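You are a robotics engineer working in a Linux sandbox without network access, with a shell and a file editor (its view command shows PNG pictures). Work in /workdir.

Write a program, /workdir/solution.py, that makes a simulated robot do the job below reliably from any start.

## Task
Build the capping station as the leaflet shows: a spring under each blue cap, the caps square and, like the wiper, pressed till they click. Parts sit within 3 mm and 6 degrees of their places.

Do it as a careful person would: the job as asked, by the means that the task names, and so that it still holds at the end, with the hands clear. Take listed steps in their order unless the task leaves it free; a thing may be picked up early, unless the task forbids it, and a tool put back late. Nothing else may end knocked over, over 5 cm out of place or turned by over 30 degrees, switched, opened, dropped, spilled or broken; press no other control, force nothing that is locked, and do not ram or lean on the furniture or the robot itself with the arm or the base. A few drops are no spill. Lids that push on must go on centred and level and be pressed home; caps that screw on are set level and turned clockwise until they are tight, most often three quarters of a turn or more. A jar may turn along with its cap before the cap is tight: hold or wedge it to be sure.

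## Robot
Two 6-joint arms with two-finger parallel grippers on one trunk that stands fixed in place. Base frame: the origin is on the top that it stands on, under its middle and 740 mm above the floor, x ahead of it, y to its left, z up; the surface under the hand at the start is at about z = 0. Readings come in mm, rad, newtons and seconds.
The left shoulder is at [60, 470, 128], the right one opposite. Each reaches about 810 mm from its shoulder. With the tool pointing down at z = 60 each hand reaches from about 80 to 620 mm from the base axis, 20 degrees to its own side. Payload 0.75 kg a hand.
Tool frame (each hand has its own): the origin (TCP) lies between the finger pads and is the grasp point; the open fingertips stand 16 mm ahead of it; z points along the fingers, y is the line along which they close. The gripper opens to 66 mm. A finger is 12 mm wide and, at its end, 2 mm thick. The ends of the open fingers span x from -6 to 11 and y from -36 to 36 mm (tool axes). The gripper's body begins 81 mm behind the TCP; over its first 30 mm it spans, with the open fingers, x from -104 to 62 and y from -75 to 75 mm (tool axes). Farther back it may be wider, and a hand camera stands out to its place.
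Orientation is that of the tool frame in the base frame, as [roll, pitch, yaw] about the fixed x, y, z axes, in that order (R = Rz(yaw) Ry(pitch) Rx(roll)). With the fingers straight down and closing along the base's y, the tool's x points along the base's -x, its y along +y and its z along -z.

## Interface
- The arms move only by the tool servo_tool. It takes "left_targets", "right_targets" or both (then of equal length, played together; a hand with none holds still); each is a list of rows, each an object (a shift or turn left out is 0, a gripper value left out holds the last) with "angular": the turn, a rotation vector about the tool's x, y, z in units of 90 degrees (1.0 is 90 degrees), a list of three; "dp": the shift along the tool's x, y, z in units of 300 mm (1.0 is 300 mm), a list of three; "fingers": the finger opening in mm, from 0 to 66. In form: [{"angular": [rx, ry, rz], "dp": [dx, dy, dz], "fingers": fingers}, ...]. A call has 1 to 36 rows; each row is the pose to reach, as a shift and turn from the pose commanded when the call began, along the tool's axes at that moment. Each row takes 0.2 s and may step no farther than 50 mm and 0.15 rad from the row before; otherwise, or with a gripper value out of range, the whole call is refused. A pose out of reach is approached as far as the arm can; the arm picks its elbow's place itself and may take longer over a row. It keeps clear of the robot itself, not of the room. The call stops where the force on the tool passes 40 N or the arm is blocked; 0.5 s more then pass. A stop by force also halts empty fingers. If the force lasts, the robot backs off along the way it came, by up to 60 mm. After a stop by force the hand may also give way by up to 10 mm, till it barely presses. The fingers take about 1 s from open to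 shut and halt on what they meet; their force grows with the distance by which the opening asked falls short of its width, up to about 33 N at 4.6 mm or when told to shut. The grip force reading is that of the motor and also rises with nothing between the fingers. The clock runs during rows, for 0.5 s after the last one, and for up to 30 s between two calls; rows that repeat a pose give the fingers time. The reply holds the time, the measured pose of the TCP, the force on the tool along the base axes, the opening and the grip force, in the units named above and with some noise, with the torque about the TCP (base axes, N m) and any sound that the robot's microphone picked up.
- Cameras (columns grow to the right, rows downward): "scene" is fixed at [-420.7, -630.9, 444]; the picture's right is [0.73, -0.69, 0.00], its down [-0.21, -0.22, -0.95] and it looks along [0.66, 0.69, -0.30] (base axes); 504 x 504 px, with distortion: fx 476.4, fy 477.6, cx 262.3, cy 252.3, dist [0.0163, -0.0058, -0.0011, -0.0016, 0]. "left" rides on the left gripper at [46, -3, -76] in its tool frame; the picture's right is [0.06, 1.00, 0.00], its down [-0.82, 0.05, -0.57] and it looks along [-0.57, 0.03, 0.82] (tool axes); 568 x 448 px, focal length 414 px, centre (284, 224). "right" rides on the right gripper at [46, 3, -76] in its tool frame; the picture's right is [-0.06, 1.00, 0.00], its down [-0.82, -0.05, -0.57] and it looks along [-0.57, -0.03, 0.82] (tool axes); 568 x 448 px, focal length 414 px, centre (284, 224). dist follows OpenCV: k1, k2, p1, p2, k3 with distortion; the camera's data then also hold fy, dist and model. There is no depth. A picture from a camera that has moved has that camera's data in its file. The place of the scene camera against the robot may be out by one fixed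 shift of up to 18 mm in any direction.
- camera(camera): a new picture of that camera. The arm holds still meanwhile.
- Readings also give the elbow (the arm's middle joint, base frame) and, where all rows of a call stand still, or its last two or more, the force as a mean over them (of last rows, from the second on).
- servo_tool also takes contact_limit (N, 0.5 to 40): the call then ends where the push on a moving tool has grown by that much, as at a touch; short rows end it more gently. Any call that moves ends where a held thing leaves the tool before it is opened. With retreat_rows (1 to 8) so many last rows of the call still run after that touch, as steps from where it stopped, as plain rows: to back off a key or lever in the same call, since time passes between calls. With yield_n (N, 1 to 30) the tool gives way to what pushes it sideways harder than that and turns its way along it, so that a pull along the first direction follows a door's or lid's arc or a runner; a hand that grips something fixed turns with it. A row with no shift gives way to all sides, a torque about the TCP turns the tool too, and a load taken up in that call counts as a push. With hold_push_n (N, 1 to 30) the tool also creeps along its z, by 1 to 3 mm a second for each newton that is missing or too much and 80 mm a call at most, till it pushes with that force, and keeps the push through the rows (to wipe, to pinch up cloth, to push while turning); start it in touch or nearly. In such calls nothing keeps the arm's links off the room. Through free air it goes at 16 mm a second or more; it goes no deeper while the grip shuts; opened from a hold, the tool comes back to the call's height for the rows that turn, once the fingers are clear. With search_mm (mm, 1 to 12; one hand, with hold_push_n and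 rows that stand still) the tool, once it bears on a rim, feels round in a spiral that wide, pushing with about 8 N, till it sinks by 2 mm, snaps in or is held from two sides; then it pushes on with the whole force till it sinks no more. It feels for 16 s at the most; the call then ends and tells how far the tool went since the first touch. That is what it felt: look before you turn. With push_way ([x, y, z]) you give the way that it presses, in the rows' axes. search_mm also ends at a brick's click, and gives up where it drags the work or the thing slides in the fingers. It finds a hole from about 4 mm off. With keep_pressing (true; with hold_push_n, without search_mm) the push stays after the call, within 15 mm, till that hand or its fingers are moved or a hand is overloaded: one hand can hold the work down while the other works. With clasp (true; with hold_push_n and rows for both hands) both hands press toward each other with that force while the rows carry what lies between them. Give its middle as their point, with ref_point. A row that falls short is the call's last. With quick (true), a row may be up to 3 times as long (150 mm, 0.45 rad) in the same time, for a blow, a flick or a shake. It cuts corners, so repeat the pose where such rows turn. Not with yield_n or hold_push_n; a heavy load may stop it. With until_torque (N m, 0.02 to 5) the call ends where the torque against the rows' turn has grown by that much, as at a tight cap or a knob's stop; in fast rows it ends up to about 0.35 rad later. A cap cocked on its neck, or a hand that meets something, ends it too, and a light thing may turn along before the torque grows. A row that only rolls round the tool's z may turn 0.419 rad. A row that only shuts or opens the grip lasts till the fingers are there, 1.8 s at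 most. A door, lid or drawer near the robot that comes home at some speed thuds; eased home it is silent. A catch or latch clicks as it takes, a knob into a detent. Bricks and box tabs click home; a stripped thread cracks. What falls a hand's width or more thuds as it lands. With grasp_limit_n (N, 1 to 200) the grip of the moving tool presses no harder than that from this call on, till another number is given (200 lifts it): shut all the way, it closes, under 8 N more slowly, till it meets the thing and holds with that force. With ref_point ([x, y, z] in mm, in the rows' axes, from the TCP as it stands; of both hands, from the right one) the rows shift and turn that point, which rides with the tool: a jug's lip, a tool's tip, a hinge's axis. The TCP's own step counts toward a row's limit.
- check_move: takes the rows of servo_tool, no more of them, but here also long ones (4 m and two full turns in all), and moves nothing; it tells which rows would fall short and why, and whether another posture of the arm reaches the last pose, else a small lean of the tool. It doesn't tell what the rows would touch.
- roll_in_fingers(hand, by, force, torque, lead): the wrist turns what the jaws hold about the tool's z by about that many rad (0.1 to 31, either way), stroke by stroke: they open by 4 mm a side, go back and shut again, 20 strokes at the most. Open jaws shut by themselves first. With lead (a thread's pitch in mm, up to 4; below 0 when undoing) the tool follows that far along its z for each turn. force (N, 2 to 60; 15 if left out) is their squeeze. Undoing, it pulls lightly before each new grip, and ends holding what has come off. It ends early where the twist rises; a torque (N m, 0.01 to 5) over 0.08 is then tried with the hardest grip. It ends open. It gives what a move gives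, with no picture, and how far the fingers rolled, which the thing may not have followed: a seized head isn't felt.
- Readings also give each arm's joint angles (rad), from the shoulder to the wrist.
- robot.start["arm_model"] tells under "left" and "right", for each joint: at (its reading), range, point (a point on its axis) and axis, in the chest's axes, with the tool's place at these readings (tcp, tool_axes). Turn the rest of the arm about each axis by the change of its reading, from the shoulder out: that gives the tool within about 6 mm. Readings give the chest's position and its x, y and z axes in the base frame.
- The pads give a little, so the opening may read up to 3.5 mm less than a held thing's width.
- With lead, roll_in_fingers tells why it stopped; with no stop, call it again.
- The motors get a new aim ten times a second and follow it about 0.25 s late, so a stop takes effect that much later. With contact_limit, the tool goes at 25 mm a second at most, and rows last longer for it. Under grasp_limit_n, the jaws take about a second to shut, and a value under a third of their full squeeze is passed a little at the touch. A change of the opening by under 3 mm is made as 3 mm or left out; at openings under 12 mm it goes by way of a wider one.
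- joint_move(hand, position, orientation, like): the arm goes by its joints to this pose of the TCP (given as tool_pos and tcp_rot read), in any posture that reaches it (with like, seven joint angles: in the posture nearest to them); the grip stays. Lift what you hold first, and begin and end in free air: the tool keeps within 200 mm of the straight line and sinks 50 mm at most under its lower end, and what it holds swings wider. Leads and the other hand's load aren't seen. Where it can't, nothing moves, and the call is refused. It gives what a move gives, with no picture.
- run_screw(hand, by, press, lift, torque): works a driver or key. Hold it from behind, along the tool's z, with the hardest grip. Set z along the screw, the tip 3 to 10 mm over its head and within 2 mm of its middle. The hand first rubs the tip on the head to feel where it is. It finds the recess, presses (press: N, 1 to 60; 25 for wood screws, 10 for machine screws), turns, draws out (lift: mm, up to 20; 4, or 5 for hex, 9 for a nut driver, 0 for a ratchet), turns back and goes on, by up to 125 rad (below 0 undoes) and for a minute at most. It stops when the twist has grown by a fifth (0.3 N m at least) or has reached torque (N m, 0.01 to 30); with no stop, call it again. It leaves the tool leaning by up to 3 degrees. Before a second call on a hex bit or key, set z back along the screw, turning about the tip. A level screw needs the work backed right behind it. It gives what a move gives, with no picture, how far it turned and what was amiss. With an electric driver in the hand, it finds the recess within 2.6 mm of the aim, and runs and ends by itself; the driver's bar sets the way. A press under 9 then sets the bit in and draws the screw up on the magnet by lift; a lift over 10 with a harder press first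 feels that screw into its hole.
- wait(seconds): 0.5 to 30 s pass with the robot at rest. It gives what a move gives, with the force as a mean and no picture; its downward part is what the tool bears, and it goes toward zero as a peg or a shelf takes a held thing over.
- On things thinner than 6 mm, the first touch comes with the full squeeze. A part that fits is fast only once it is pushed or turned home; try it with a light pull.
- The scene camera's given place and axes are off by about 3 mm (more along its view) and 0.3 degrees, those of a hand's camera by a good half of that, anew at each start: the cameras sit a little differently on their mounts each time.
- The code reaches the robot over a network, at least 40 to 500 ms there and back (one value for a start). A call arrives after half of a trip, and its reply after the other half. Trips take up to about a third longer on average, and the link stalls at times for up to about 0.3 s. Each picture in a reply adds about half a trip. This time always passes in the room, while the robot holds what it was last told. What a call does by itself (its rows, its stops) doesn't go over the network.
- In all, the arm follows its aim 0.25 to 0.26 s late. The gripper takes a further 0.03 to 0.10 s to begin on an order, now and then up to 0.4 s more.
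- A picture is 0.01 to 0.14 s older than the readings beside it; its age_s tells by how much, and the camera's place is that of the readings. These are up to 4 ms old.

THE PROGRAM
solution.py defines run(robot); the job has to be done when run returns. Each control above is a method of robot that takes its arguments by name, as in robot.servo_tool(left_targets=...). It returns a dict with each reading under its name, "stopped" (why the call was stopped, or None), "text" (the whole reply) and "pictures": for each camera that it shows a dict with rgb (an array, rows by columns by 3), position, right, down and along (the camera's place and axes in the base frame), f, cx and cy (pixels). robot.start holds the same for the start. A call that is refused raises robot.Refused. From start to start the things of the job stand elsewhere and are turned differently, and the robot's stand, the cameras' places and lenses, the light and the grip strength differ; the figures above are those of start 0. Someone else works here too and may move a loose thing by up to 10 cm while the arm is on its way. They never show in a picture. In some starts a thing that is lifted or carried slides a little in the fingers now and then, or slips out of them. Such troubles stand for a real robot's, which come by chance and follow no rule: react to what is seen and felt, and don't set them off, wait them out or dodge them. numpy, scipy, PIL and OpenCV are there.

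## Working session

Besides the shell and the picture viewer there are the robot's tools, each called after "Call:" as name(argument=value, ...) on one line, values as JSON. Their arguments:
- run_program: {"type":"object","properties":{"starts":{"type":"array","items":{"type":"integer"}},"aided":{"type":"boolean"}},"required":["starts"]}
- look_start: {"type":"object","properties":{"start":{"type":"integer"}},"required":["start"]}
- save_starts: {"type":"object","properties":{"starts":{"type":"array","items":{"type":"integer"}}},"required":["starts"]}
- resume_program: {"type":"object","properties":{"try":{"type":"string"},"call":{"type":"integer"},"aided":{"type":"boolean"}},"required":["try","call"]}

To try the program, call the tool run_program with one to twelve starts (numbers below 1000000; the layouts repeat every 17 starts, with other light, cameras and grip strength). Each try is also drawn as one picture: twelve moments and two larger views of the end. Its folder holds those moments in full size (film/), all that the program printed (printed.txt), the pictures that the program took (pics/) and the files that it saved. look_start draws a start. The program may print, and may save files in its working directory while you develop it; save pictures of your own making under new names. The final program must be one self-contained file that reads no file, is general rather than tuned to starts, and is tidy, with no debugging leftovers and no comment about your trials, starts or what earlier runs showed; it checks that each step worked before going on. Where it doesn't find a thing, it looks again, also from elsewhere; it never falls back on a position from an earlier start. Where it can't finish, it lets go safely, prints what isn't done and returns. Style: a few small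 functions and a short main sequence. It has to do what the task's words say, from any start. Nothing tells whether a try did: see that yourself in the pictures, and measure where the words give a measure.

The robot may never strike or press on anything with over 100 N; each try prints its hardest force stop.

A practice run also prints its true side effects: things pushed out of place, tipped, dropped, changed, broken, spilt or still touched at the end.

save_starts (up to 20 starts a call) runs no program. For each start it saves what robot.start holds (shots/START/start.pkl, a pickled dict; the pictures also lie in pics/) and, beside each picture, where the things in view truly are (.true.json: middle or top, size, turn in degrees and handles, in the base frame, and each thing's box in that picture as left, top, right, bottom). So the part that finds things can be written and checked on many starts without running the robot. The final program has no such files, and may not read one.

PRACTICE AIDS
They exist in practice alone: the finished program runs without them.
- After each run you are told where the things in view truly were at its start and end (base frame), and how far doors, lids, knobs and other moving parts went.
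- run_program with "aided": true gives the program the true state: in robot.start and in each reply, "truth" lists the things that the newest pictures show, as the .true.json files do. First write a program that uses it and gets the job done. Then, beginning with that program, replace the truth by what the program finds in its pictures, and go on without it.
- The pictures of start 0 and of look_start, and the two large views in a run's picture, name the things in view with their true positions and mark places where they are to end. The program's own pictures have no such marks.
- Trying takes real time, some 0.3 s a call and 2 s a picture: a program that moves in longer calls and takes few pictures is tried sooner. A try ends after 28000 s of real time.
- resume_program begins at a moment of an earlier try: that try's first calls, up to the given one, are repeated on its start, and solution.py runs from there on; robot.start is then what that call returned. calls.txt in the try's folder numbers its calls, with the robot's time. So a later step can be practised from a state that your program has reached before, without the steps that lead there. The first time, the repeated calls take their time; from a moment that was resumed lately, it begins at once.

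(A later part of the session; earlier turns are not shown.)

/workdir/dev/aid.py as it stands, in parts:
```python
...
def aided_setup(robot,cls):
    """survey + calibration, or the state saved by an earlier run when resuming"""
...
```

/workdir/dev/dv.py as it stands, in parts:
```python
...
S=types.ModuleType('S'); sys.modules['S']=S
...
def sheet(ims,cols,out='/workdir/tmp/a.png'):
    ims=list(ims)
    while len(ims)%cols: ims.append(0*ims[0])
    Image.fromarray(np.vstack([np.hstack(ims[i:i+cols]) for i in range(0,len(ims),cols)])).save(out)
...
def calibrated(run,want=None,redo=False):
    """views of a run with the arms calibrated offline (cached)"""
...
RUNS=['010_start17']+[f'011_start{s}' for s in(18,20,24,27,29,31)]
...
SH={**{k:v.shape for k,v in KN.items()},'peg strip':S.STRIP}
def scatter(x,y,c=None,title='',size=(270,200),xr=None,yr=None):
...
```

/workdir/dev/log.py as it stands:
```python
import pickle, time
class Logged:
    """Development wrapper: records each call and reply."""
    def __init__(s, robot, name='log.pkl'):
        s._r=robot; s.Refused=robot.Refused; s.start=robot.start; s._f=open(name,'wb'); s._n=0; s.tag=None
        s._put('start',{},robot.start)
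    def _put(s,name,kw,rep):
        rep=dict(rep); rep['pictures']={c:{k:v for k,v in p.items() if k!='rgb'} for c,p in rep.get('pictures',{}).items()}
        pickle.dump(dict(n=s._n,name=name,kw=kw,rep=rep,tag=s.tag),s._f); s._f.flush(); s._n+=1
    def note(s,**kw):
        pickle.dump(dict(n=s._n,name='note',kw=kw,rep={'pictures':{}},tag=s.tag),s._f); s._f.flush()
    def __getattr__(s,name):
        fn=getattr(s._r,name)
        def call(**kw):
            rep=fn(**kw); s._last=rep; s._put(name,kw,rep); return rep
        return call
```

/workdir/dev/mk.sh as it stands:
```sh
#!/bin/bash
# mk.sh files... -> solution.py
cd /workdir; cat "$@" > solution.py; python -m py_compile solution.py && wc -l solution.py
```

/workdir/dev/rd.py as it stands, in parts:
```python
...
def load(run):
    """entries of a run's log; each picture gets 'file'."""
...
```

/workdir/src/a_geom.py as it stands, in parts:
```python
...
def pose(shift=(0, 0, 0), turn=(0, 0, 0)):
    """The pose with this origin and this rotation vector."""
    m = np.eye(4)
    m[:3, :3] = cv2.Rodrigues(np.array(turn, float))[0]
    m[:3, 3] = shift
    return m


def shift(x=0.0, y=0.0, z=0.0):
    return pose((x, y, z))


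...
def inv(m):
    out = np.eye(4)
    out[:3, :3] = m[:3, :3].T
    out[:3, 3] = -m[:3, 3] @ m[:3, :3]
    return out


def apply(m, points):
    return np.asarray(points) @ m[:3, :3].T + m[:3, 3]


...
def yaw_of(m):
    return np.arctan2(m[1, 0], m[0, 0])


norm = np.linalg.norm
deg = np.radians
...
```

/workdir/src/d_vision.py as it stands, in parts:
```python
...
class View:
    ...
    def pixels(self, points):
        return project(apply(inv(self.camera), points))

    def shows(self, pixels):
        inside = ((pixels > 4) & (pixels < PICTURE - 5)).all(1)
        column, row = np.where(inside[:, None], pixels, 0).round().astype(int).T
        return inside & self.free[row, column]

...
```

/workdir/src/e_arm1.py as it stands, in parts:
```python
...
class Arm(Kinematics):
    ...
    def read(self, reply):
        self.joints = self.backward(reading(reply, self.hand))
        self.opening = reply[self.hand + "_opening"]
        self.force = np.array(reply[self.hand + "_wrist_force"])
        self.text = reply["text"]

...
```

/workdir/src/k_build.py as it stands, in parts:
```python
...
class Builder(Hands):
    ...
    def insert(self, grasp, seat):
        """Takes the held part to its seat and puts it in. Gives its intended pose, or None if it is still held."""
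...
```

View /workdir/tmp/a.png

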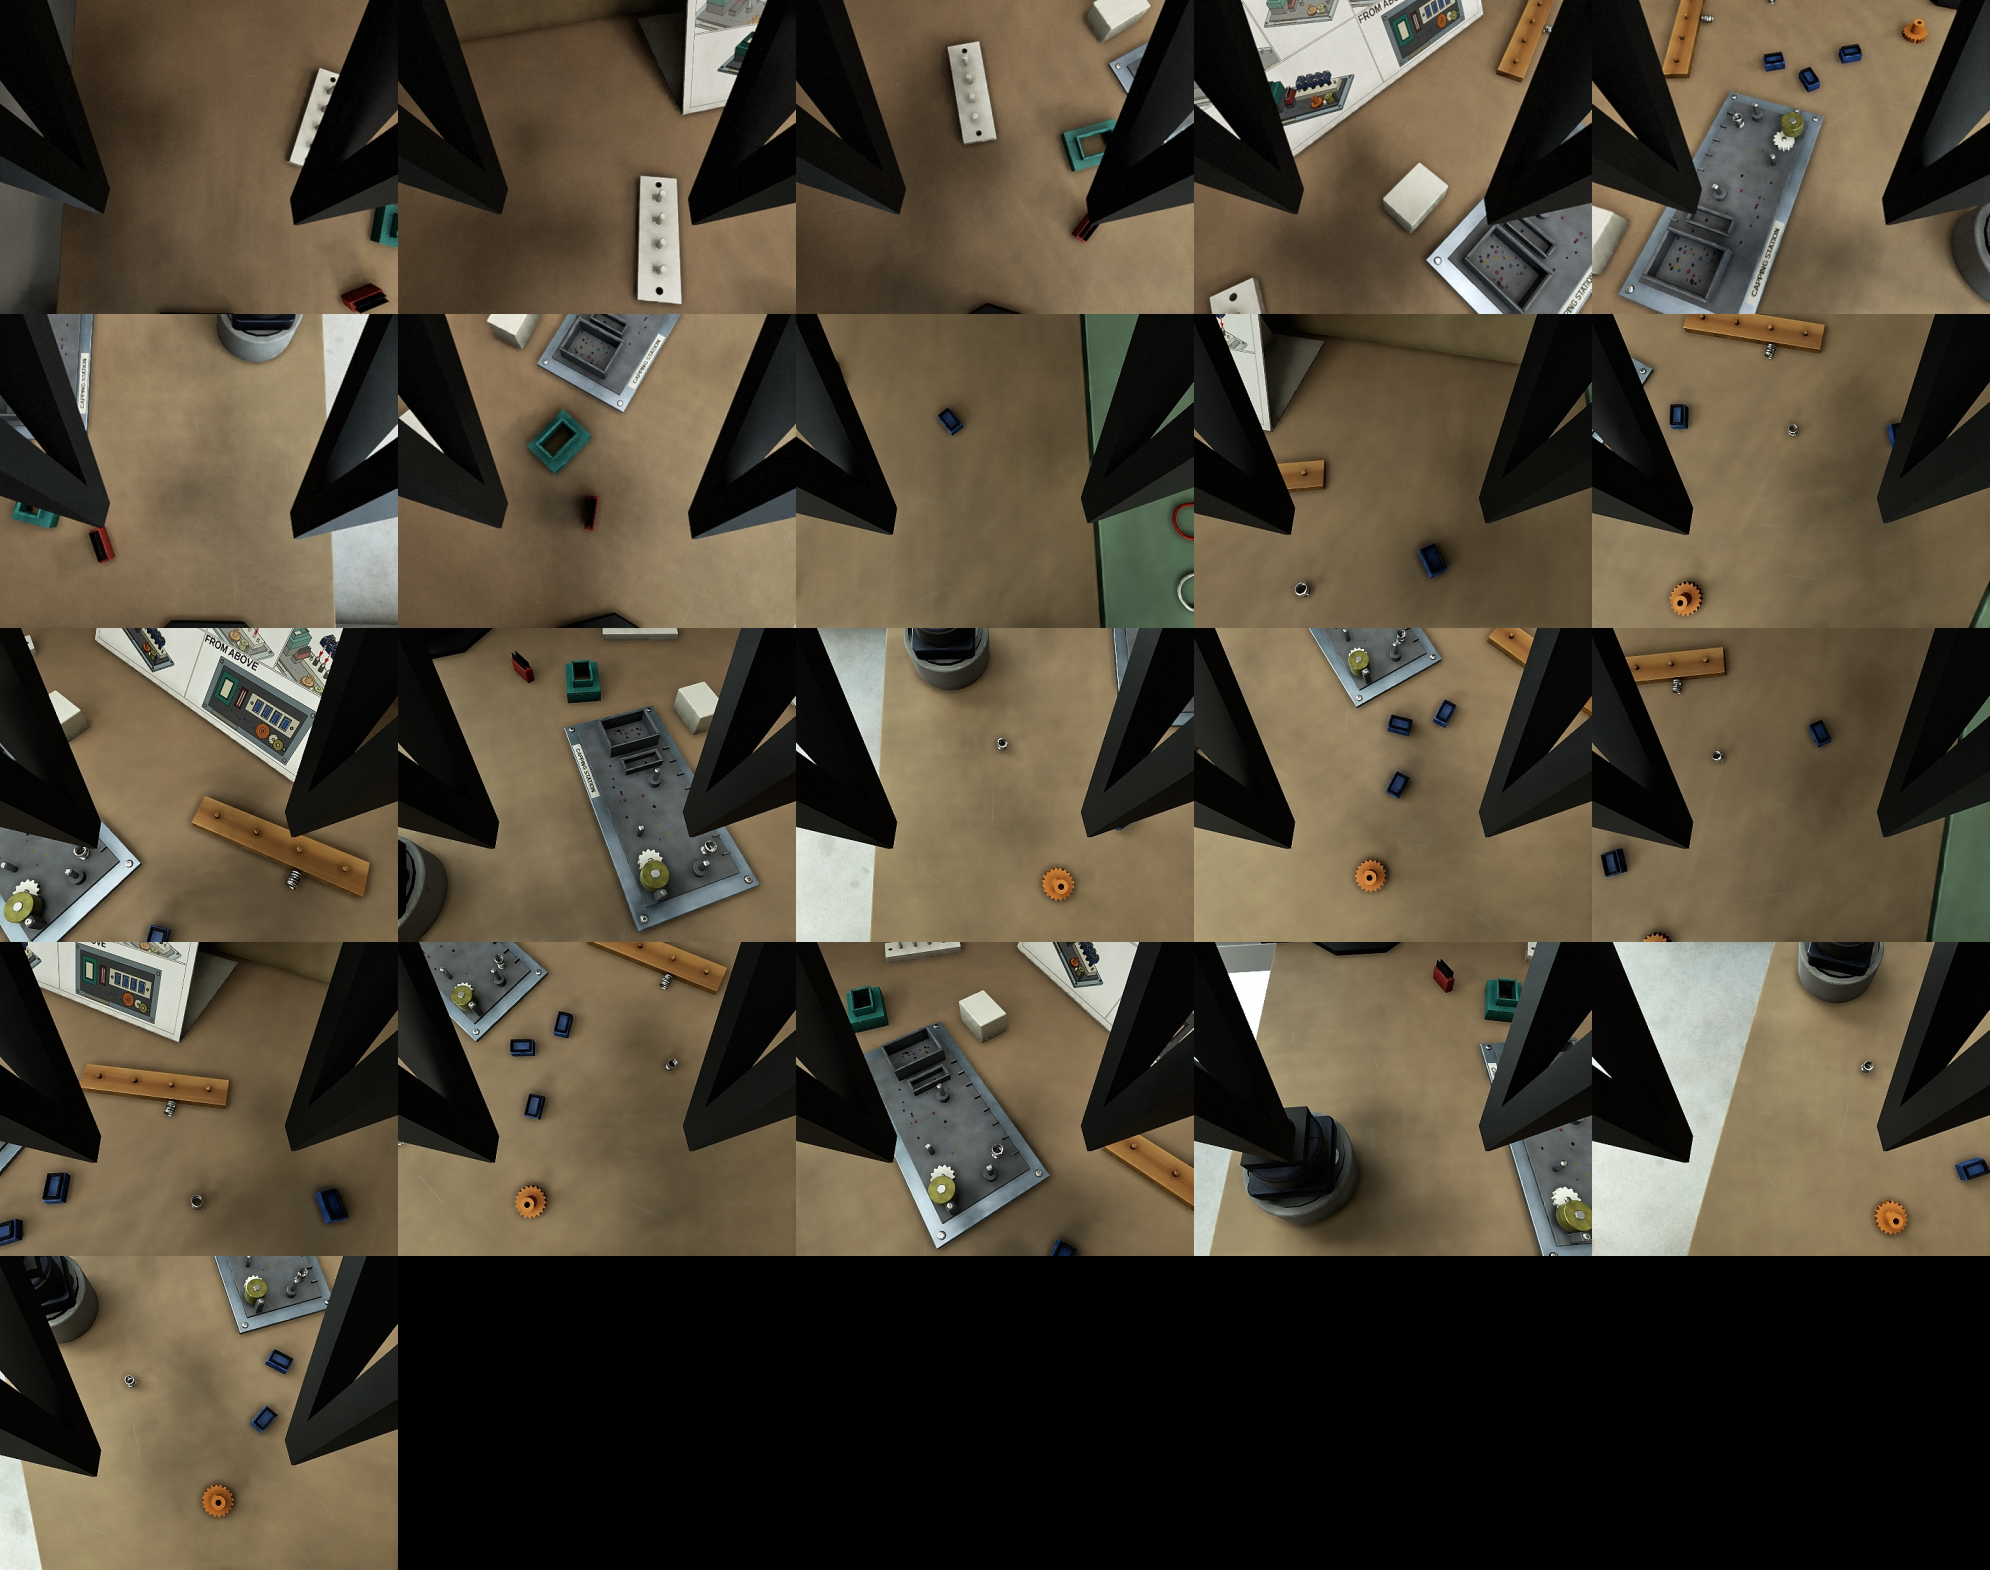

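```bash
cd /workdir && cat > tmp/t26.py <<'E'
import json,glob
for s in range(17):
    T={}
    for f in glob.glob(f'shots/{s}/pics/*.true.json')+glob.glob(f'shots/{s}/*.true.json'):
        d=json.load(open(f)); d=d if isinstance(d,list) else d.get('things',d)
        for t in d: T[t['name'],tuple(t['centre'])]=t
    print(s,[(n[:7],c,t['yaw']) for (n,c),t in T.items() if 'leaf' in n or 'strip' in n], len(T))
print(t)
E
python tmp/t26.py; cat dev/exp6.py | head -60
```

```text
0 [('peg str', (375.0, -255.0, 8.0), -90.0), ('station', (619.0, 59.0, 133.0), -87.0)] 15
1 [('peg str', (375.0, -255.0, 8.0), -90.0), ('station', (614.0, -77.0, 133.0), -91.0)] 13
2 [('station', (626.0, 57.0, 133.0), -88.0), ('peg str', (375.0, -255.0, 8.0), -90.0)] 15
3 [('station', (554.0, -16.0, 133.0), -85.0), ('peg str', (325.0, -255.0, 8.0), -90.0)] 14
4 [('peg str', (375.0, -255.0, 8.0), -90.0), ('station', (615.0, 0.0, 133.0), -92.0)] 14
5 [('peg str', (275.0, -205.0, 8.0), -90.0), ('station', (535.0, 147.0, 133.0), -90.0)] 15
6 [('peg str', (375.0, -305.0, 8.0), -90.0), ('station', (624.0, 22.0, 133.0), -91.0)] 13
7 [('station', (540.0, -96.0, 133.0), -83.0), ('peg str', (375.0, -255.0, 8.0), -90.0)] 15
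8 [('peg str', (375.0, -255.0, 8.0), -90.0)] 13
9 [('station', (578.0, -53.0, 133.0), -92.0), ('peg str', (325.0, -305.0, 8.0), -90.0)] 14
10 [('peg str', (394.0, -209.0, 8.0), -55.0), ('station', (603.0, 99.0, 133.0), -86.0)] 13
11 [('peg str', (375.0, -255.0, 8.0), -90.0)] 12
12 [('peg str', (375.0, -205.0, 8.0), -90.0), ('station', (601.0, 70.0, 133.0), -91.0)] 14
13 [('peg str', (375.0, -255.0, 8.0), -90.0), ('station', (607.0, -20.0, 133.0), -95.0)] 13
14 [('station', (624.0, 29.0, 133.0), -90.0), ('peg str', (453.0, -189.0, 8.0), -71.0)] 12
15 [('peg str', (375.0, -255.0, 8.0), -90.0)] 13
16 [('peg str', (375.0, -205.0, 8.0), -90.0), ('station', (597.0, 54.0, 133.0), -92.0)] 13
{'name': 'station leaflet', 'centre': [597.0, 54.0, 133.0], 'size': [420.0, 193.0, 265.0], 'yaw': -92.0, 'tilt': 0, 'foot_top_z': [0.0, 265.0], 'box': [1, 207, 509, 448]}
def run(robot):
    np.set_printoptions(precision=1,suppress=True,linewidth=200)
    robot=Logged(robot); c=Cell(robot); truth={}
    class Spy:
        def __getattr__(s,n): return getattr(robot,n)
        def camera(s,**kw):
            r=robot.camera(**kw)
            for t in r.get('truth',[]): truth[t['name'],tuple(np.round(np.array(t['centre'])/15))]=t
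            return r
    for a in c.arms: a.robot=Spy()
    robot.tag='survey'
    for a in c.arms: c.first_look(a)
    for t in truth.values():
        P=pose([*t['centre'][:2],0],(0,0,deg(t['yaw'])))
        if 'leaf' in t['name']: c.room.fixtures+=[Thing(Shape([prism([(-97,0),(97,0),(44,265)],-210,210)]),P@about_z(np.pi/2)@pose(turn=(np.pi/2,0,0))),Thing(Shape([box((100,2000),0,900)]),shift(t['centre'][0]+150))]
        else: c.room.parts.append(Thing(Shape([box(t['size'][:2],0,t['foot_top_z'][1])]),P))
    c.room.fixtures.append(Thing(Shape([box((3000,100),0,900)]),shift(0,625)))
    robot.tag='plate'
    for a in c.arms: c.calibrate(a)
    K=c.calibration; print(len(K.sightings),K.values[:3],(K.misses(K.values)[24:].reshape(-1,6)*K.NOISE*[1,1,1,57,57,57]).std(0))
    for a in c.arms:
        for t in sorted(truth.values(),key=lambda t:t['centre'][0]):
            if t['name'] in('station leaflet',) or t['centre'][1]*a.side<-20: continue
            robot.tag=(t['name'],t['centre']); p=np.array(t['centre']); dx,dy,_=p-a.shoulder
            for tilts,d,off in(((0,-15,15),160,0),((0,15,-15),135,90)):
                C=[(a.solve(gaze(p,np.arctan2(dy,dx)+deg(h+off),deg(tl),d+(40 if t['size'][0]>100 else 0))),abs(tl)*5+abs(h)*.2) for tl in tilts for h in range(-180,180,30)]
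                C=[x for x in sorted(C,key=lambda x:x[1]) if reachable(x[0]) and c.room.clearance(a,x[0],66)>12]
                if not C: print('no view',t['name'],p); continue
                try: c.move(a,C[0][0],66); a.look()
                except Trouble as e: print(t['name'],e)
    c.move(c.arms[1],READY)
```

```bash
cd /workdir && cat > dev/exp13.py <<'E'
def run(robot):
    robot=Logged(robot); c=aided_setup(robot,Builder)
    print('done')
E
dev/mk.sh src/*.py dev/log.py dev/aid.py dev/exp13.py
```

```text
1147 solution.py
```

Call:
run_program(starts=[38,39,40,42,43,45,47,49,50], aided=true)

```text
start 38: the program ran to its end; ended at 160 s after 67 calls; force stops 0; side effects: none; picture: runs/019_start38/film.png
truly, at the start (base frame, mm): lift gear middle [265.0, -149.0, 11.0], turned -71.0 degrees; waste ink pad middle [440.0, 111.0, 17.0], turned 161.0 degrees; cap sled middle [429.0, 315.0, 17.0], turned -144.0 degrees; cap spring middle [481.0, -70.0, 8.0], turned -162.0 degrees; cap spring middle [205.0, -131.0, 8.0], turned 93.0 degrees; cap spring middle [291.0, -280.0, 8.0], turned 11.0 degrees; cap spring middle [482.0, -185.0, 8.0], turned 165.0 degrees; nozzle wiper middle [363.0, 206.0, 16.0], turned -61.0 degrees; nozzle cap middle [50.0, -75.0, 9.0], turned -90.0 degrees; nozzle cap middle [441.0, -260.0, 9.0], turned 151.0 degrees; nozzle cap middle [355.0, -427.0, 9.0], turned 40.0 degrees; nozzle cap middle [318.0, -335.0, 9.0], turned -18.0 degrees; peg strip middle [375.0, -255.0, 8.0], turned -90.0 degrees; station leaflet middle [615.0, 0.0, 133.0], turned -92.0 degrees
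truly, at the end (base frame, mm): lift gear middle [265.0, -149.0, 11.0], turned -71.0 degrees; waste ink pad middle [440.0, 111.0, 17.0], turned 161.0 degrees; cap sled middle [429.0, 315.0, 17.0], turned -144.0 degrees; cap spring middle [481.0, -70.0, 8.0], turned -162.0 degrees; cap spring middle [205.0, -131.0, 8.0], turned 93.0 degrees; cap spring middle [291.0, -280.0, 8.0], turned 11.0 degrees; cap spring middle [482.0, -185.0, 8.0], turned 165.0 degrees; nozzle wiper middle [363.0, 206.0, 16.0], turned -61.0 degrees; nozzle cap middle [50.0, -75.0, 9.0], turned -90.0 degrees; nozzle cap middle [441.0, -260.0, 9.0], turned 151.0 degrees; nozzle cap middle [355.0, -427.0, 9.0], turned 40.0 degrees; nozzle cap middle [318.0, -335.0, 9.0], turned -18.0 degrees; peg strip middle [375.0, -255.0, 8.0], turned -90.0 degrees; station leaflet middle [615.0, 0.0, 133.0], turned -92.0 degrees
done

start 39: the program ran to its end; ended at 159 s after 66 calls; force stops 0; side effects: none; picture: runs/019_start39/film.png
truly, at the start (base frame, mm): lift gear middle [190.0, -238.0, 11.0], turned 53.0 degrees; waste ink pad middle [254.0, 335.0, 17.0], turned 121.0 degrees; spittoon funnel middle [264.0, 508.0, 15.0], turned 169.0 degrees; cap sled middle [356.0, 405.0, 17.0], turned -92.0 degrees; cap spring middle [237.0, -89.0, 8.0], turned 58.0 degrees; cap spring middle [213.0, 91.0, 18.0], turned -144.0 degrees; cap spring middle [60.0, -244.0, 8.0], turned -124.0 degrees; cap spring middle [77.0, -349.0, 8.0], turned -162.0 degrees; nozzle wiper middle [318.0, 214.0, 16.0], turned -174.0 degrees; nozzle cap middle [282.0, 95.0, 9.0], turned 125.0 degrees; nozzle cap middle [413.0, -170.0, 9.0], turned 171.0 degrees; nozzle cap middle [351.0, -18.0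, 9.0], turned -1.0 degrees; nozzle cap middle [414.0, -234.0, 9.0], turned 71.0 degrees; station leaflet middle [535.0, 147.0, 133.0], turned -90.0 degrees; peg strip middle [275.0, -205.0, 8.0], turned -90.0 degrees
truly, at the end (base frame, mm): lift gear middle [190.0, -238.0, 11.0], turned 53.0 degrees; waste ink pad middle [254.0, 335.0, 17.0], turned 121.0 degrees; spittoon funnel middle [264.0, 508.0, 15.0], turned 169.0 degrees; cap sled middle [356.0, 405.0, 17.0], turned -92.0 degrees; cap spring middle [237.0, -89.0, 8.0], turned 58.0 degrees; cap spring middle [213.0, 91.0, 18.0], turned -144.0 degrees; cap spring middle [60.0, -244.0, 8.0], turned -124.0 degrees; cap spring middle [77.0, -349.0, 8.0], turned -162.0 degrees; nozzle wiper middle [318.0, 214.0, 16.0], turned -174.0 degrees; nozzle cap middle [282.0, 95.0, 9.0], turned 125.0 degrees; nozzle cap middle [413.0, -170.0, 9.0], turned 171.0 degrees; nozzle cap middle [351.0, -18.0, 9.0], turned -1.0 degrees; peg strip middle [275.0, -205.0, 8.0], turned -90.0 degrees; station leaflet middle [535.0, 147.0, 133.0], turned -90.0 degrees
done

start 40: the program ran to its end; ended at 161 s after 64 calls; force stops 0; side effects: none; picture: runs/019_start40/film.png
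truly, at the start (base frame, mm): lift gear middle [415.0, -86.0, 11.0], turned 157.0 degrees; waste ink pad middle [413.0, 62.0, 17.0], turned 133.0 degrees; spittoon funnel middle [93.0, 62.0, 15.0], turned -34.0 degrees; cap sled middle [377.0, 270.0, 17.0], turned 70.0 degrees; cap spring middle [487.0, -206.0, 8.0], turned 29.0 degrees; cap spring middle [199.0, 7.0, 6.0], turned 95.0 degrees; cap spring middle [217.0, -137.0, 14.0], turned 33.0 degrees; cap spring middle [395.0, -170.0, 8.0], turned 11.0 degrees; nozzle wiper middle [286.0, 185.0, 16.0], turned -40.0 degrees; nozzle cap middle [225.0, -261.0, 9.0], turned -62.0 degrees; nozzle cap middle [279.0, -306.0, 9.0], turned 101.0 degrees; nozzle cap middle [326.0, -386.0, 9.0], turned 116.0 degrees; nozzle cap middle [140.0, -325.0, 9.0], turned 132.0 degrees; peg strip middle [375.0, -305.0, 8.0], turned -90.0 degrees; station leaflet middle [624.0, 22.0, 133.0], turned -91.0 degrees
truly, at the end (base frame, mm): lift gear middle [415.0, -86.0, 11.0], turned 157.0 degrees; waste ink pad middle [413.0, 62.0, 17.0], turned 133.0 degrees; spittoon funnel middle [93.0, 62.0, 15.0], turned -34.0 degrees; cap sled middle [377.0, 270.0, 17.0], turned 70.0 degrees; cap spring middle [487.0, -206.0, 8.0], turned 29.0 degrees; cap spring middle [199.0, 7.0, 6.0], turned 95.0 degrees; cap spring middle [217.0, -137.0, 14.0], turned 33.0 degrees; cap spring middle [395.0, -170.0, 8.0], turned 11.0 degrees; nozzle wiper middle [286.0, 185.0, 16.0], turned -40.0 degrees; nozzle cap middle [225.0, -261.0, 9.0], turned -62.0 degrees; nozzle cap middle [279.0, -306.0, 9.0], turned 101.0 degrees; nozzle cap middle [326.0, -386.0, 9.0], turned 116.0 degrees; nozzle cap middle [140.0, -325.0, 9.0], turned 132.0 degrees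; peg strip middle [375.0, -305.0, 8.0], turned -90.0 degrees; station leaflet middle [624.0, 22.0, 133.0], turned -91.0 degrees
done

start 42: the program ran to its end; ended at 167 s after 66 calls; force stops 0; side effects: none; picture: runs/019_start42/film.png
truly, at the start (base frame, mm): lift gear middle [146.0, -164.0, 11.0], turned 4.0 degrees; waste ink pad middle [409.0, 185.0, 17.0], turned -13.0 degrees; spittoon funnel middle [88.0, 167.0, 15.0], turned -118.0 degrees; cap sled middle [423.0, 31.0, 17.0], turned 51.0 degrees; cap spring middle [556.0, -325.0, 8.0], turned -9.0 degrees; cap spring middle [322.0, -306.0, 8.0], turned -13.0 degrees; cap spring middle [422.0, -138.0, 8.0], turned -102.0 degrees; cap spring middle [196.0, -387.0, 8.0], turned -77.0 degrees; nozzle wiper middle [422.0, 262.0, 16.0], turned -125.0 degrees; nozzle cap middle [335.0, -449.0, 9.0], turned -91.0 degrees; nozzle cap middle [283.0, -175.0, 9.0], turned -179.0 degrees; nozzle cap middle [467.0, -133.0, 9.0], turned 153.0 degrees; nozzle cap middle [90.0, -332.0, 9.0], turned -23.0 degrees; peg strip middle [375.0, -255.0, 8.0], turned -90.0 degrees
truly, at the end (base frame, mm): lift gear middle [146.0, -164.0, 11.0], turned 4.0 degrees; waste ink pad middle [409.0, 185.0, 17.0], turned -13.0 degrees; spittoon funnel middle [88.0, 167.0, 15.0], turned -118.0 degrees; cap sled middle [423.0, 31.0, 17.0], turned 51.0 degrees; cap spring middle [556.0, -325.0, 8.0], turned -9.0 degrees; cap spring middle [322.0, -306.0, 8.0], turned -13.0 degrees; cap spring middle [422.0, -138.0, 8.0], turned -102.0 degrees; cap spring middle [196.0, -387.0, 8.0], turned -77.0 degrees; nozzle wiper middle [422.0, 262.0, 16.0], turned -125.0 degrees; nozzle cap middle [335.0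, -449.0, 9.0], turned -91.0 degrees; nozzle cap middle [283.0, -175.0, 9.0], turned -179.0 degrees; nozzle cap middle [467.0, -133.0, 9.0], turned 153.0 degrees; nozzle cap middle [90.0, -332.0, 9.0], turned -23.0 degrees; peg strip middle [375.0, -255.0, 8.0], turned -90.0 degrees; station leaflet middle [617.0, 45.0, 133.0], turned -94.0 degrees
done

start 43: the program ran to its end; ended at 191 s after 68 calls; force stops 0; side effects: none; picture: runs/019_start43/film.png
truly, at the start (base frame, mm): lift gear middle [410.0, -247.0, 11.0], turned 73.0 degrees; waste ink pad middle [371.0, 19.0, 17.0], turned -28.0 degrees; spittoon funnel middle [386.0, 118.0, 15.0], turned -107.0 degrees; cap sled middle [315.0, 404.0, 17.0], turned 60.0 degrees; cap spring middle [341.0, -162.0, 8.0], turned -66.0 degrees; cap spring middle [389.0, -55.0, 8.0], turned 69.0 degrees; cap spring middle [136.0, -97.0, 8.0], turned 99.0 degrees; nozzle wiper middle [294.0, 265.0, 16.0], turned -53.0 degrees; nozzle cap middle [187.0, -244.0, 9.0], turned -174.0 degrees; nozzle cap middle [250.0, -274.0, 9.0], turned -79.0 degrees; nozzle cap middle [148.0, -289.0, 9.0], turned 25.0 degrees; nozzle cap middle [436.0, -91.0, 9.0], turned -131.0 degrees; peg strip middle [325.0, -305.0, 8.0], turned -90.0 degrees; station leaflet middle [578.0, -53.0, 133.0], turned -92.0 degrees
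truly, at the end (base frame, mm): lift gear middle [410.0, -247.0, 11.0], turned 73.0 degrees; waste ink pad middle [371.0, 19.0, 17.0], turned -28.0 degrees; spittoon funnel middle [386.0, 118.0, 15.0], turned -107.0 degrees; cap sled middle [315.0, 404.0, 17.0], turned 60.0 degrees; cap spring middle [213.0, -413.0, 8.0], turned 52.0 degrees; cap spring middle [341.0, -162.0, 8.0], turned -66.0 degrees; cap spring middle [389.0, -55.0, 8.0], turned 69.0 degrees; cap spring middle [136.0, -97.0, 8.0], turned 99.0 degrees; nozzle wiper middle [294.0, 265.0, 16.0], turned -53.0 degrees; nozzle cap middle [187.0, -244.0, 9.0], turned -174.0 degrees; nozzle cap middle [250.0, -274.0, 9.0], turned -79.0 degrees; nozzle cap middle [148.0, -289.0, 9.0], turned 25.0 degrees; nozzle cap middle [436.0, -91.0, 9.0], turned -131.0 degrees; peg strip middle [325.0, -305.0, 8.0], turned -90.0 degrees; station leaflet middle [578.0, -53.0, 133.0], turned -92.0 degrees
done

start 45: the program ran to its end; ended at 159 s after 67 calls; force stops 0; side effects: none; picture: runs/019_start45/film.png
truly, at the start (base frame, mm): lift gear middle [192.0, -230.0, 11.0], turned -20.0 degrees; waste ink pad middle [212.0, 214.0, 17.0], turned 172.0 degrees; spittoon funnel middle [408.0, 426.0, 15.0], turned 13.0 degrees; cap sled middle [389.0, 262.0, 17.0], turned -85.0 degrees; cap spring middle [320.0, -163.0, 8.0], turned 40.0 degrees; cap spring middle [427.0, -404.0, 8.0], turned -175.0 degrees; nozzle wiper middle [200.0, 393.0, 16.0], turned 69.0 degrees; nozzle cap middle [288.0, -234.0, 9.0], turned -20.0 degrees; nozzle cap middle [246.0, -199.0, 9.0], turned -176.0 degrees; peg strip middle [375.0, -255.0, 8.0], turned -90.0 degrees
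truly, at the end (base frame, mm): lift gear middle [192.0, -230.0, 11.0], turned -20.0 degrees; waste ink pad middle [212.0, 214.0, 17.0], turned 172.0 degrees; spittoon funnel middle [408.0, 426.0, 15.0], turned 13.0 degrees; cap sled middle [389.0, 262.0, 17.0], turned -85.0 degrees; cap spring middle [382.0, 42.0, 8.0], turned -17.0 degrees; cap spring middle [320.0, -163.0, 8.0], turned 40.0 degrees; cap spring middle [427.0, -404.0, 8.0], turned -175.0 degrees; cap spring middle [286.0, -41.0, 18.0], turned -131.0 degrees; nozzle wiper middle [200.0, 393.0, 16.0], turned 69.0 degrees; nozzle cap middle [203.0, -400.0, 9.0], turned -125.0 degrees; nozzle cap middle [288.0, -234.0, 9.0], turned -20.0 degrees; nozzle cap middle [271.0, -354.0, 9.0], turned -173.0 degrees; nozzle cap middle [246.0, -199.0, 9.0], turned -176.0 degrees; station leaflet middle [578.0, 11.0, 133.0], turned -90.0 degrees; peg strip middle [375.0, -255.0, 8.0], turned -90.0 degrees
done

start 47: the program ran to its end; ended at 156 s after 66 calls; force stops 0; side effects: none; picture: runs/019_start47/film.png
truly, at the start (base frame, mm): lift gear middle [201.0, -163.0, 11.0], turned 31.0 degrees; waste ink pad middle [188.0, 374.0, 17.0], turned -15.0 degrees; spittoon funnel middle [418.0, 185.0, 15.0], turned -51.0 degrees; cap sled middle [287.0, 280.0, 17.0], turned 179.0 degrees; cap spring middle [435.0, -276.0, 8.0], turned -108.0 degrees; cap spring middle [353.0, -411.0, 8.0], turned 31.0 degrees; cap spring middle [408.0, 108.0, 8.0], turned 142.0 degrees; cap spring middle [169.0, -42.0, 8.0], turned -114.0 degrees; nozzle wiper middle [432.0, 24.0, 16.0], turned -30.0 degrees; nozzle cap middle [32.0, -190.0, 9.0], turned 100.0 degrees; nozzle cap middle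 [443.0, -77.0, 9.0], turned 73.0 degrees; nozzle cap middle [294.0, -385.0, 9.0], turned -139.0 degrees; nozzle cap middle [445.0, -165.0, 9.0], turned -122.0 degrees; peg strip middle [375.0, -255.0, 8.0], turned -90.0 degrees; station leaflet middle [607.0, -20.0, 133.0], turned -95.0 degrees
truly, at the end (base frame, mm): lift gear middle [201.0, -163.0, 11.0], turned 31.0 degrees; waste ink pad middle [188.0, 374.0, 17.0], turned -15.0 degrees; spittoon funnel middle [418.0, 185.0, 15.0], turned -51.0 degrees; cap sled middle [287.0, 280.0, 17.0], turned 179.0 degrees; cap spring middle [435.0, -276.0, 8.0], turned -108.0 degrees; cap spring middle [353.0, -411.0, 8.0], turned 31.0 degrees; cap spring middle [408.0, 108.0, 8.0], turned 142.0 degrees; cap spring middle [169.0, -42.0, 8.0], turned -114.0 degrees; nozzle wiper middle [432.0, 24.0, 16.0], turned -30.0 degrees; nozzle cap middle [32.0, -190.0, 9.0], turned 100.0 degrees; nozzle cap middle [443.0, -77.0, 9.0], turned 73.0 degrees; nozzle cap middle [294.0, -385.0, 9.0], turned -139.0 degrees; nozzle cap middle [445.0, -165.0, 9.0], turned -122.0 degrees; peg strip middle [375.0, -255.0, 8.0], turned -90.0 degrees; station leaflet middle [607.0, -20.0, 133.0], turned -95.0 degrees
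done

start 49: the program ran to its end; ended at 153 s after 67 calls; force stops 0; side effects: none; picture: runs/019_start49/film.png
truly, at the start (base frame, mm): lift gear middle [380.0, -112.0, 11.0], turned -148.0 degrees; waste ink pad middle [442.0, 122.0, 17.0], turned 23.0 degrees; spittoon funnel middle [86.0, 293.0, 15.0], turned 111.0 degrees; cap sled middle [219.0, 235.0, 17.0], turned -72.0 degrees; cap spring middle [438.0, -20.0, 8.0], turned -139.0 degrees; cap spring middle [475.0, -131.0, 8.0], turned 139.0 degrees; nozzle wiper middle [485.0, 331.0, 16.0], turned 17.0 degrees; nozzle cap middle [88.0, -268.0, 9.0], turned 71.0 degrees; nozzle cap middle [176.0, -306.0, 9.0], turned -42.0 degrees; nozzle cap middle [82.0, -179.0, 9.0], turned -154.0 degrees; nozzle cap middle [436.0, -354.0, 9.0], turned 63.0 degrees; peg strip middle [375.0, -255.0, 8.0], turned -90.0 degrees; station leaflet middle [618.0, -45.0, 133.0], turned -93.0 degrees
truly, at the end (base frame, mm): lift gear middle [380.0, -112.0, 11.0], turned -148.0 degrees; waste ink pad middle [442.0, 122.0, 17.0], turned 23.0 degrees; spittoon funnel middle [86.0, 293.0, 15.0], turned 111.0 degrees; cap sled middle [219.0, 235.0, 17.0], turned -72.0 degrees; cap spring middle [195.0, -119.0, 8.0], turned 120.0 degrees; cap spring middle [438.0, -20.0, 8.0], turned -139.0 degrees; cap spring middle [189.0, -384.0, 8.0], turned 33.0 degrees; cap spring middle [475.0, -131.0, 8.0], turned 139.0 degrees; nozzle wiper middle [485.0, 331.0, 16.0], turned 17.0 degrees; nozzle cap middle [88.0, -268.0, 9.0], turned 71.0 degrees; nozzle cap middle [176.0, -306.0, 9.0], turned -42.0 degrees; nozzle cap middle [82.0, -179.0, 9.0], turned -154.0 degrees; nozzle cap middle [436.0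, -354.0, 9.0], turned 63.0 degrees; peg strip middle [375.0, -255.0, 8.0], turned -90.0 degrees; station leaflet middle [618.0, -45.0, 133.0], turned -93.0 degrees
done

start 50: the program ran to its end; ended at 173 s after 63 calls; force stops 0; side effects: none; picture: runs/019_start50/film.png
truly, at the start (base frame, mm): lift gear middle [242.0, -194.0, 11.0], turned -92.0 degrees; waste ink pad middle [433.0, 419.0, 17.0], turned 140.0 degrees; spittoon funnel middle [160.0, 300.0, 15.0], turned -45.0 degrees; cap sled middle [347.0, 307.0, 17.0], turned 89.0 degrees; cap spring middle [277.0, -44.0, 14.0], turned 108.0 degrees; cap spring middle [420.0, -188.0, 8.0], turned -99.0 degrees; cap spring middle [371.0, -35.0, 8.0], turned 173.0 degrees; nozzle wiper middle [272.0, 382.0, 16.0], turned -22.0 degrees; nozzle cap middle [428.0, -233.0, 9.0], turned -30.0 degrees; nozzle cap middle [455.0, -19.0, 9.0], turned 164.0 degrees; nozzle cap middle [398.0, 49.0, 9.0], turned -54.0 degrees; nozzle cap middle [509.0, -343.0, 9.0], turned 4.0 degrees; peg strip middle [375.0, -205.0, 8.0], turned -90.0 degrees; station leaflet middle [597.0, 54.0, 133.0], turned -92.0 degrees
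truly, at the end (base frame, mm): lift gear middle [242.0, -194.0, 11.0], turned -92.0 degrees; waste ink pad middle [433.0, 419.0, 17.0], turned 140.0 degrees; spittoon funnel middle [160.0, 300.0, 15.0], turned -45.0 degrees; cap sled middle [347.0, 307.0, 17.0], turned 89.0 degrees; cap spring middle [277.0, -44.0, 14.0], turned 108.0 degrees; cap spring middle [180.0, -234.0, 8.0], turned 32.0 degrees; cap spring middle [420.0, -188.0, 8.0], turned -99.0 degrees; cap spring middle [371.0, -35.0, 8.0], turned 173.0 degrees; nozzle wiper middle [272.0, 382.0, 16.0], turned -22.0 degrees; nozzle cap middle [428.0, -233.0, 9.0], turned -30.0 degrees; nozzle cap middle [455.0, -19.0, 9.0], turned 164.0 degrees; nozzle cap middle [398.0, 49.0, 9.0], turned -54.0 degrees; nozzle cap middle [509.0, -343.0, 9.0], turned 4.0 degrees; peg strip middle [375.0, -205.0, 8.0], turned -90.0 degrees; station leaflet middle [597.0, 54.0, 133.0], turned -92.0 degrees
done
```

```bash
cd /workdir
cat >> dev/dv.py <<'E'
ALL=RUNS+['016_start2']+[f'019_start{s}' for s in(38,39,40,42,43,45,47,49,50)]
def truths(V,tags=('survey',)):
    T={}
    for v in V:
        if v.tag in tags:
            for t in v.truth: T[t['name'],tuple(t['centre'])]=t
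    return list(T.values())
E
cat > tmp/t27.py <<'E'
import sys,time; sys.path.insert(0,'/workdir/dev')
from dv import *
for run in ALL[int(sys.argv[1])::2]:
    t0=time.time(); arms,V,K=calibrated(run); T=truths(V)
    print(run,K['plate'][:2,3],round(np.degrees(yaw_of(K['plate']))),len(K['sight']),len(T),[a.tint for a in arms.values()],[(t['name'],t['centre'],t['tilt']) for t in T if t['tilt']>5 or t['foot_top_z'][0]>1],round(time.time()-t0),flush=True)
E
(python tmp/t27.py 0 > tmp/o0.txt 2>&1 &  python tmp/t27.py 1 > tmp/o1.txt 2>&1; wait); cat tmp/o0.txt tmp/o1.txt
```

```text
010_start17 [274.33  24.01] 0 22 15 [array([ 0.05, -0.03]), array([ 0.03, -0.03])] [] 1
011_start20 [225.5   22.86] 0 23 15 [array([ 0.03, -0.05]), array([ 0.04, -0.07])] [] 1
011_start27 [270.59  73.2 ] 0 17 15 [array([-0.02, -0.01]), array([-0.06,  0.02])] [('cap spring', [401.0, -265.0, 6.0], 90)] 1
011_start31 [274.95  27.11] 0 25 15 [array([ 0.  , -0.03]), array([-0.03, -0.05])] [('cap spring', [434.0, -223.0, 6.0], 90), ('cap spring', [306.0, -56.0, 18.0], 0)] 1
019_start38 [273.01  25.39] -1 23 15 [array([ 0.04, -0.03]), array([-0.02, -0.02])] [] 11
019_start40 [279.72 -26.92] 0 21 15 [array([ 0.03, -0.05]), array([ 0.03, -0.07])] [('cap spring', [199.0, 7.0, 6.0], 90), ('cap spring', [217.0, -137.0, 14.0], 0)] 11
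019_start43 [229.75 -23.07] 0 23 15 [array([-0.01, -0.04]), array([ 0.05, -0.08])] [] 13
019_start47 [278.03  26.08] 0 21 15 [array([-0.  ,  0.02]), array([0.01, 0.05])] [] 10
019_start50 [275.83  73.33] 0 18 15 [array([-0.01, -0.08]), array([-0.04, -0.09])] [('cap spring', [277.0, -44.0, 14.0], 0)] 8
011_start18 [273.28  24.23] 0 22 15 [array([-0.02, -0.01]), array([-0.02,  0.02])] [('cap spring', [341.0, 54.0, 14.0], 0)] 1
011_start24 [282.61  31.29] 1 22 15 [array([ 0.04, -0.1 ]), array([ 0.01, -0.07])] [] 1
011_start29 [277.92  71.86] -1 20 15 [array([ 0.11, -0.08]), array([-0.02,  0.03])] [] 1
016_start2 [276.28  25.86] 0 22 15 [array([ 0.01, -0.07]), array([ 0.01, -0.07])] [('cap spring', [308.0, 32.0, 18.0], 0)] 12
019_start39 [174.93  74.79] 0 21 15 [array([ 0.07, -0.07]), array([ 0.04, -0.05])] [('cap spring', [213.0, 91.0, 18.0], 0)] 11
019_start42 [276.69  22.81] -1 22 15 [array([-0.04,  0.04]), array([-0.01, -0.01])] [] 10
019_start45 [276.36  24.07] 0 24 15 [array([-0.01, -0.05]), array([-0.05, -0.04])] [('cap spring', [286.0, -41.0, 18.0], 0)] 12
019_start49 [276.03  23.93] 0 22 15 [array([ 0.  , -0.04]), array([-0.02, -0.01])] [] 10
```

```bash
cd /workdir && cat > tmp/t28.py <<'E'
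import sys,time; sys.path.insert(0,'/workdir/dev')
from dv import *
rng=np.random.default_rng(0); D={}
for run in ALL:
    arms,V,K=calibrated(run,lambda v:v.tag in('survey','plate'))
    for v in V[::2]:
        red,blue,light,table=v.colours
        for t in v.truth:
            if t['name'] not in SH: continue
            x0,y0,x1,y1=t['box']
            if x0<3 or y0<3 or x1>564 or y1>444 or not v.free[y0:y1,x0:x1].all(): continue
            P=pose([*t['centre'][:2],t['foot_top_z'][0]],(0,0,deg(t['yaw']+90)))
            px=v.pixels(apply(P,SH[t['name']].corners)); px+=np.array([x0+x1,y0+y1])/2-(px.min(0)+px.max(0))/2
            m=np.zeros(red.shape,np.uint8); cv2.fillConvexPoly(m,cv2.convexHull(px.round().astype(np.int32)),1); m=cv2.erode(m,np.ones((5,5)))>0
            if m.sum()<10: continue
            X=np.c_[red[m],blue[m],light[m]]; D.setdefault(t['name'],[]).append(X[rng.integers(len(X),size=25)])
        pts=np.c_[rng.uniform(60,430,60),rng.uniform(-480,500,60),np.zeros(60)]
        ok=np.array([all(norm(p[:2]-t['centre'][:2])>t['size'][0]/2+45 for t in v.truth if 'leaf' not in t['name']) and (abs(apply(inv(K['plate']),p))[:2]>(100,170)).any() and norm(p)>130 for p in pts])
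        px=v.pixels(pts[ok]); px=px[v.shows(px)].round().astype(int)
        D.setdefault('table',[]).append(np.c_[red[px[:,1],px[:,0]],blue[px[:,1],px[:,0]],light[px[:,1],px[:,0]]])
pickle.dump(D,open('tmp/cols.pkl','wb'))
ims=[];ims2=[]
for k,X in D.items():
    X=np.vstack(X); X=X[rng.permutation(len(X))[:900]]
    ims.append(scatter(X[:,0],X[:,1],np.clip((X[:,2]+1)/1.8,-1,1),k,(330,300),(-1.6,1.6),(-1.2,1.2)))
    print(k,np.percentile(X,(2,10,50,90,98),axis=0).T.round(2).tolist())
sheet(ims,3)
E
python tmp/t28.py
```

```text
Traceback (most recent call last):
  File "/workdir/tmp/t28.py", line 10, in <module>
    x0,y0,x1,y1=t['box']
                ~^^^^^^^
KeyError: 'box'
```

```bash
cd /workdir && python - <<'E'
import re
s=open('tmp/t28.py').read()
s=s.replace("""            x0,y0,x1,y1=t['box']
            if x0<3 or y0<3 or x1>564 or y1>444 or not v.free[y0:y1,x0:x1].all(): continue
            P=pose([*t['centre'][:2],t['foot_top_z'][0]],(0,0,deg(t['yaw']+90)))
            px=v.pixels(apply(P,SH[t['name']].corners)); px+=np.array([x0+x1,y0+y1])/2-(px.min(0)+px.max(0))/2
""","""            P=gauge(run,K)@pose([*t['centre'][:2],t['foot_top_z'][0]],(0,0,deg(t['yaw']+90)))
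            px=v.pixels(apply(P,SH[t['name']].corners))
            if not v.shows(px).all() or t['tilt']>5: continue
""")
open('tmp/t28.py','w').write(s)
E
cat >> dev/dv.py <<'E'
def gauge(run,K):
    """from the true base frame to the calibrated one (plates stand on a 25 mm grid)"""
    return K['plate']@S.inv(S.shift(*np.round(K['plate'][:2,3]/25)*25))
E
python tmp/t28.py
```

```text
table [[0.07, 0.12, 0.17, 0.2, 0.22], [-0.29, -0.27, -0.24, -0.2, -0.1], [-1.2, -0.41, -0.06, 0.08, 0.18]]
nozzle wiper [[-0.02, 0.18, 0.83, 1.33, 1.5], [-0.38, -0.28, -0.12, 0.01, 0.07], [-2.88, -2.58, -1.89, -1.0, -0.36]]
cap spring [[-0.08, -0.04, 0.03, 0.13, 0.2], [-0.29, -0.18, -0.04, 0.03, 0.06], [-1.64, -1.0, -0.3, 0.2, 0.4]]
nozzle cap [[-0.62, -0.53, -0.35, 0.04, 0.21], [-0.24, 0.06, 0.51, 0.63, 0.73], [-2.53, -2.22, -1.27, -0.69, -0.49]]
spittoon funnel [[-1.16, -1.04, -0.67, 0.2, 0.28], [-0.42, -0.32, -0.07, -0.02, 0.0], [-2.5, -1.98, -0.65, -0.08, 0.08]]
waste ink pad [[-0.04, -0.01, 0.02, 0.07, 0.14], [-0.24, -0.13, -0.06, -0.02, -0.0], [-0.49, -0.12, 0.48, 0.62, 0.65]]
lift gear [[0.31, 0.36, 0.5, 0.7, 0.86], [-1.28, -1.04, -0.78, -0.6, -0.41], [-1.5, -0.97, -0.21, 0.05, 0.15]]
cap sled [[-0.03, -0.01, 0.02, 0.06, 0.15], [-0.2, -0.1, -0.04, -0.01, 0.01], [-0.41, -0.03, 0.4, 0.6, 0.74]]
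peg strip [[0.23, 0.27, 0.35, 0.41, 0.45], [-0.71, -0.63, -0.57, -0.46, -0.43], [-1.16, -0.48, -0.18, 0.05, 0.21]]
```

```bash
cd /workdir && cat > tmp/t29.py <<'E'
import sys,time; sys.path.insert(0,'/workdir/dev')
from dv import *
ims=[]
for run in ALL:
    arms,V,K=calibrated(run,lambda v:v.tag in('survey','plate'))
    for t in truths(V):
        if 'spring' in t['name'] and (t['foot_top_z'][0]>1 or run=='019_start40' and t['tilt']>5):
            p=apply(gauge(run,K),t['centre']); row=[]
            for v in V:
                px=v.pixels(p[None])
                if v.tag=='plate' and v.shows(px+np.array([(0,0),(22,22),(-22,-22),(22,-22),(-22,22)])).all():
                    row.append(cv2.resize(cv2.getRectSubPix(v.rgb,(80,80),tuple(map(float,px[0]))),(160,160),interpolation=cv2.INTER_CUBIC)[::-1,::-1])
            print(run,apply(inv(K['plate']),p),len(row))
            ims+=(row+[0*row[0]]*10)[:10]
sheet(ims,10)
E
python tmp/t29.py
```

```text
011_start18 [66. 29. 14.] 8
011_start31 [ 31. -81.  18.] 6
016_start2 [33.  7. 18.] 14
019_start39 [38. 16. 18.] 11
019_start40 [-76.  32.   6.] 5
019_start40 [ -58. -112.   14.] 4
019_start45 [ 11. -66.  18.] 7
019_start50 [   2. -119.   14.] 4
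```

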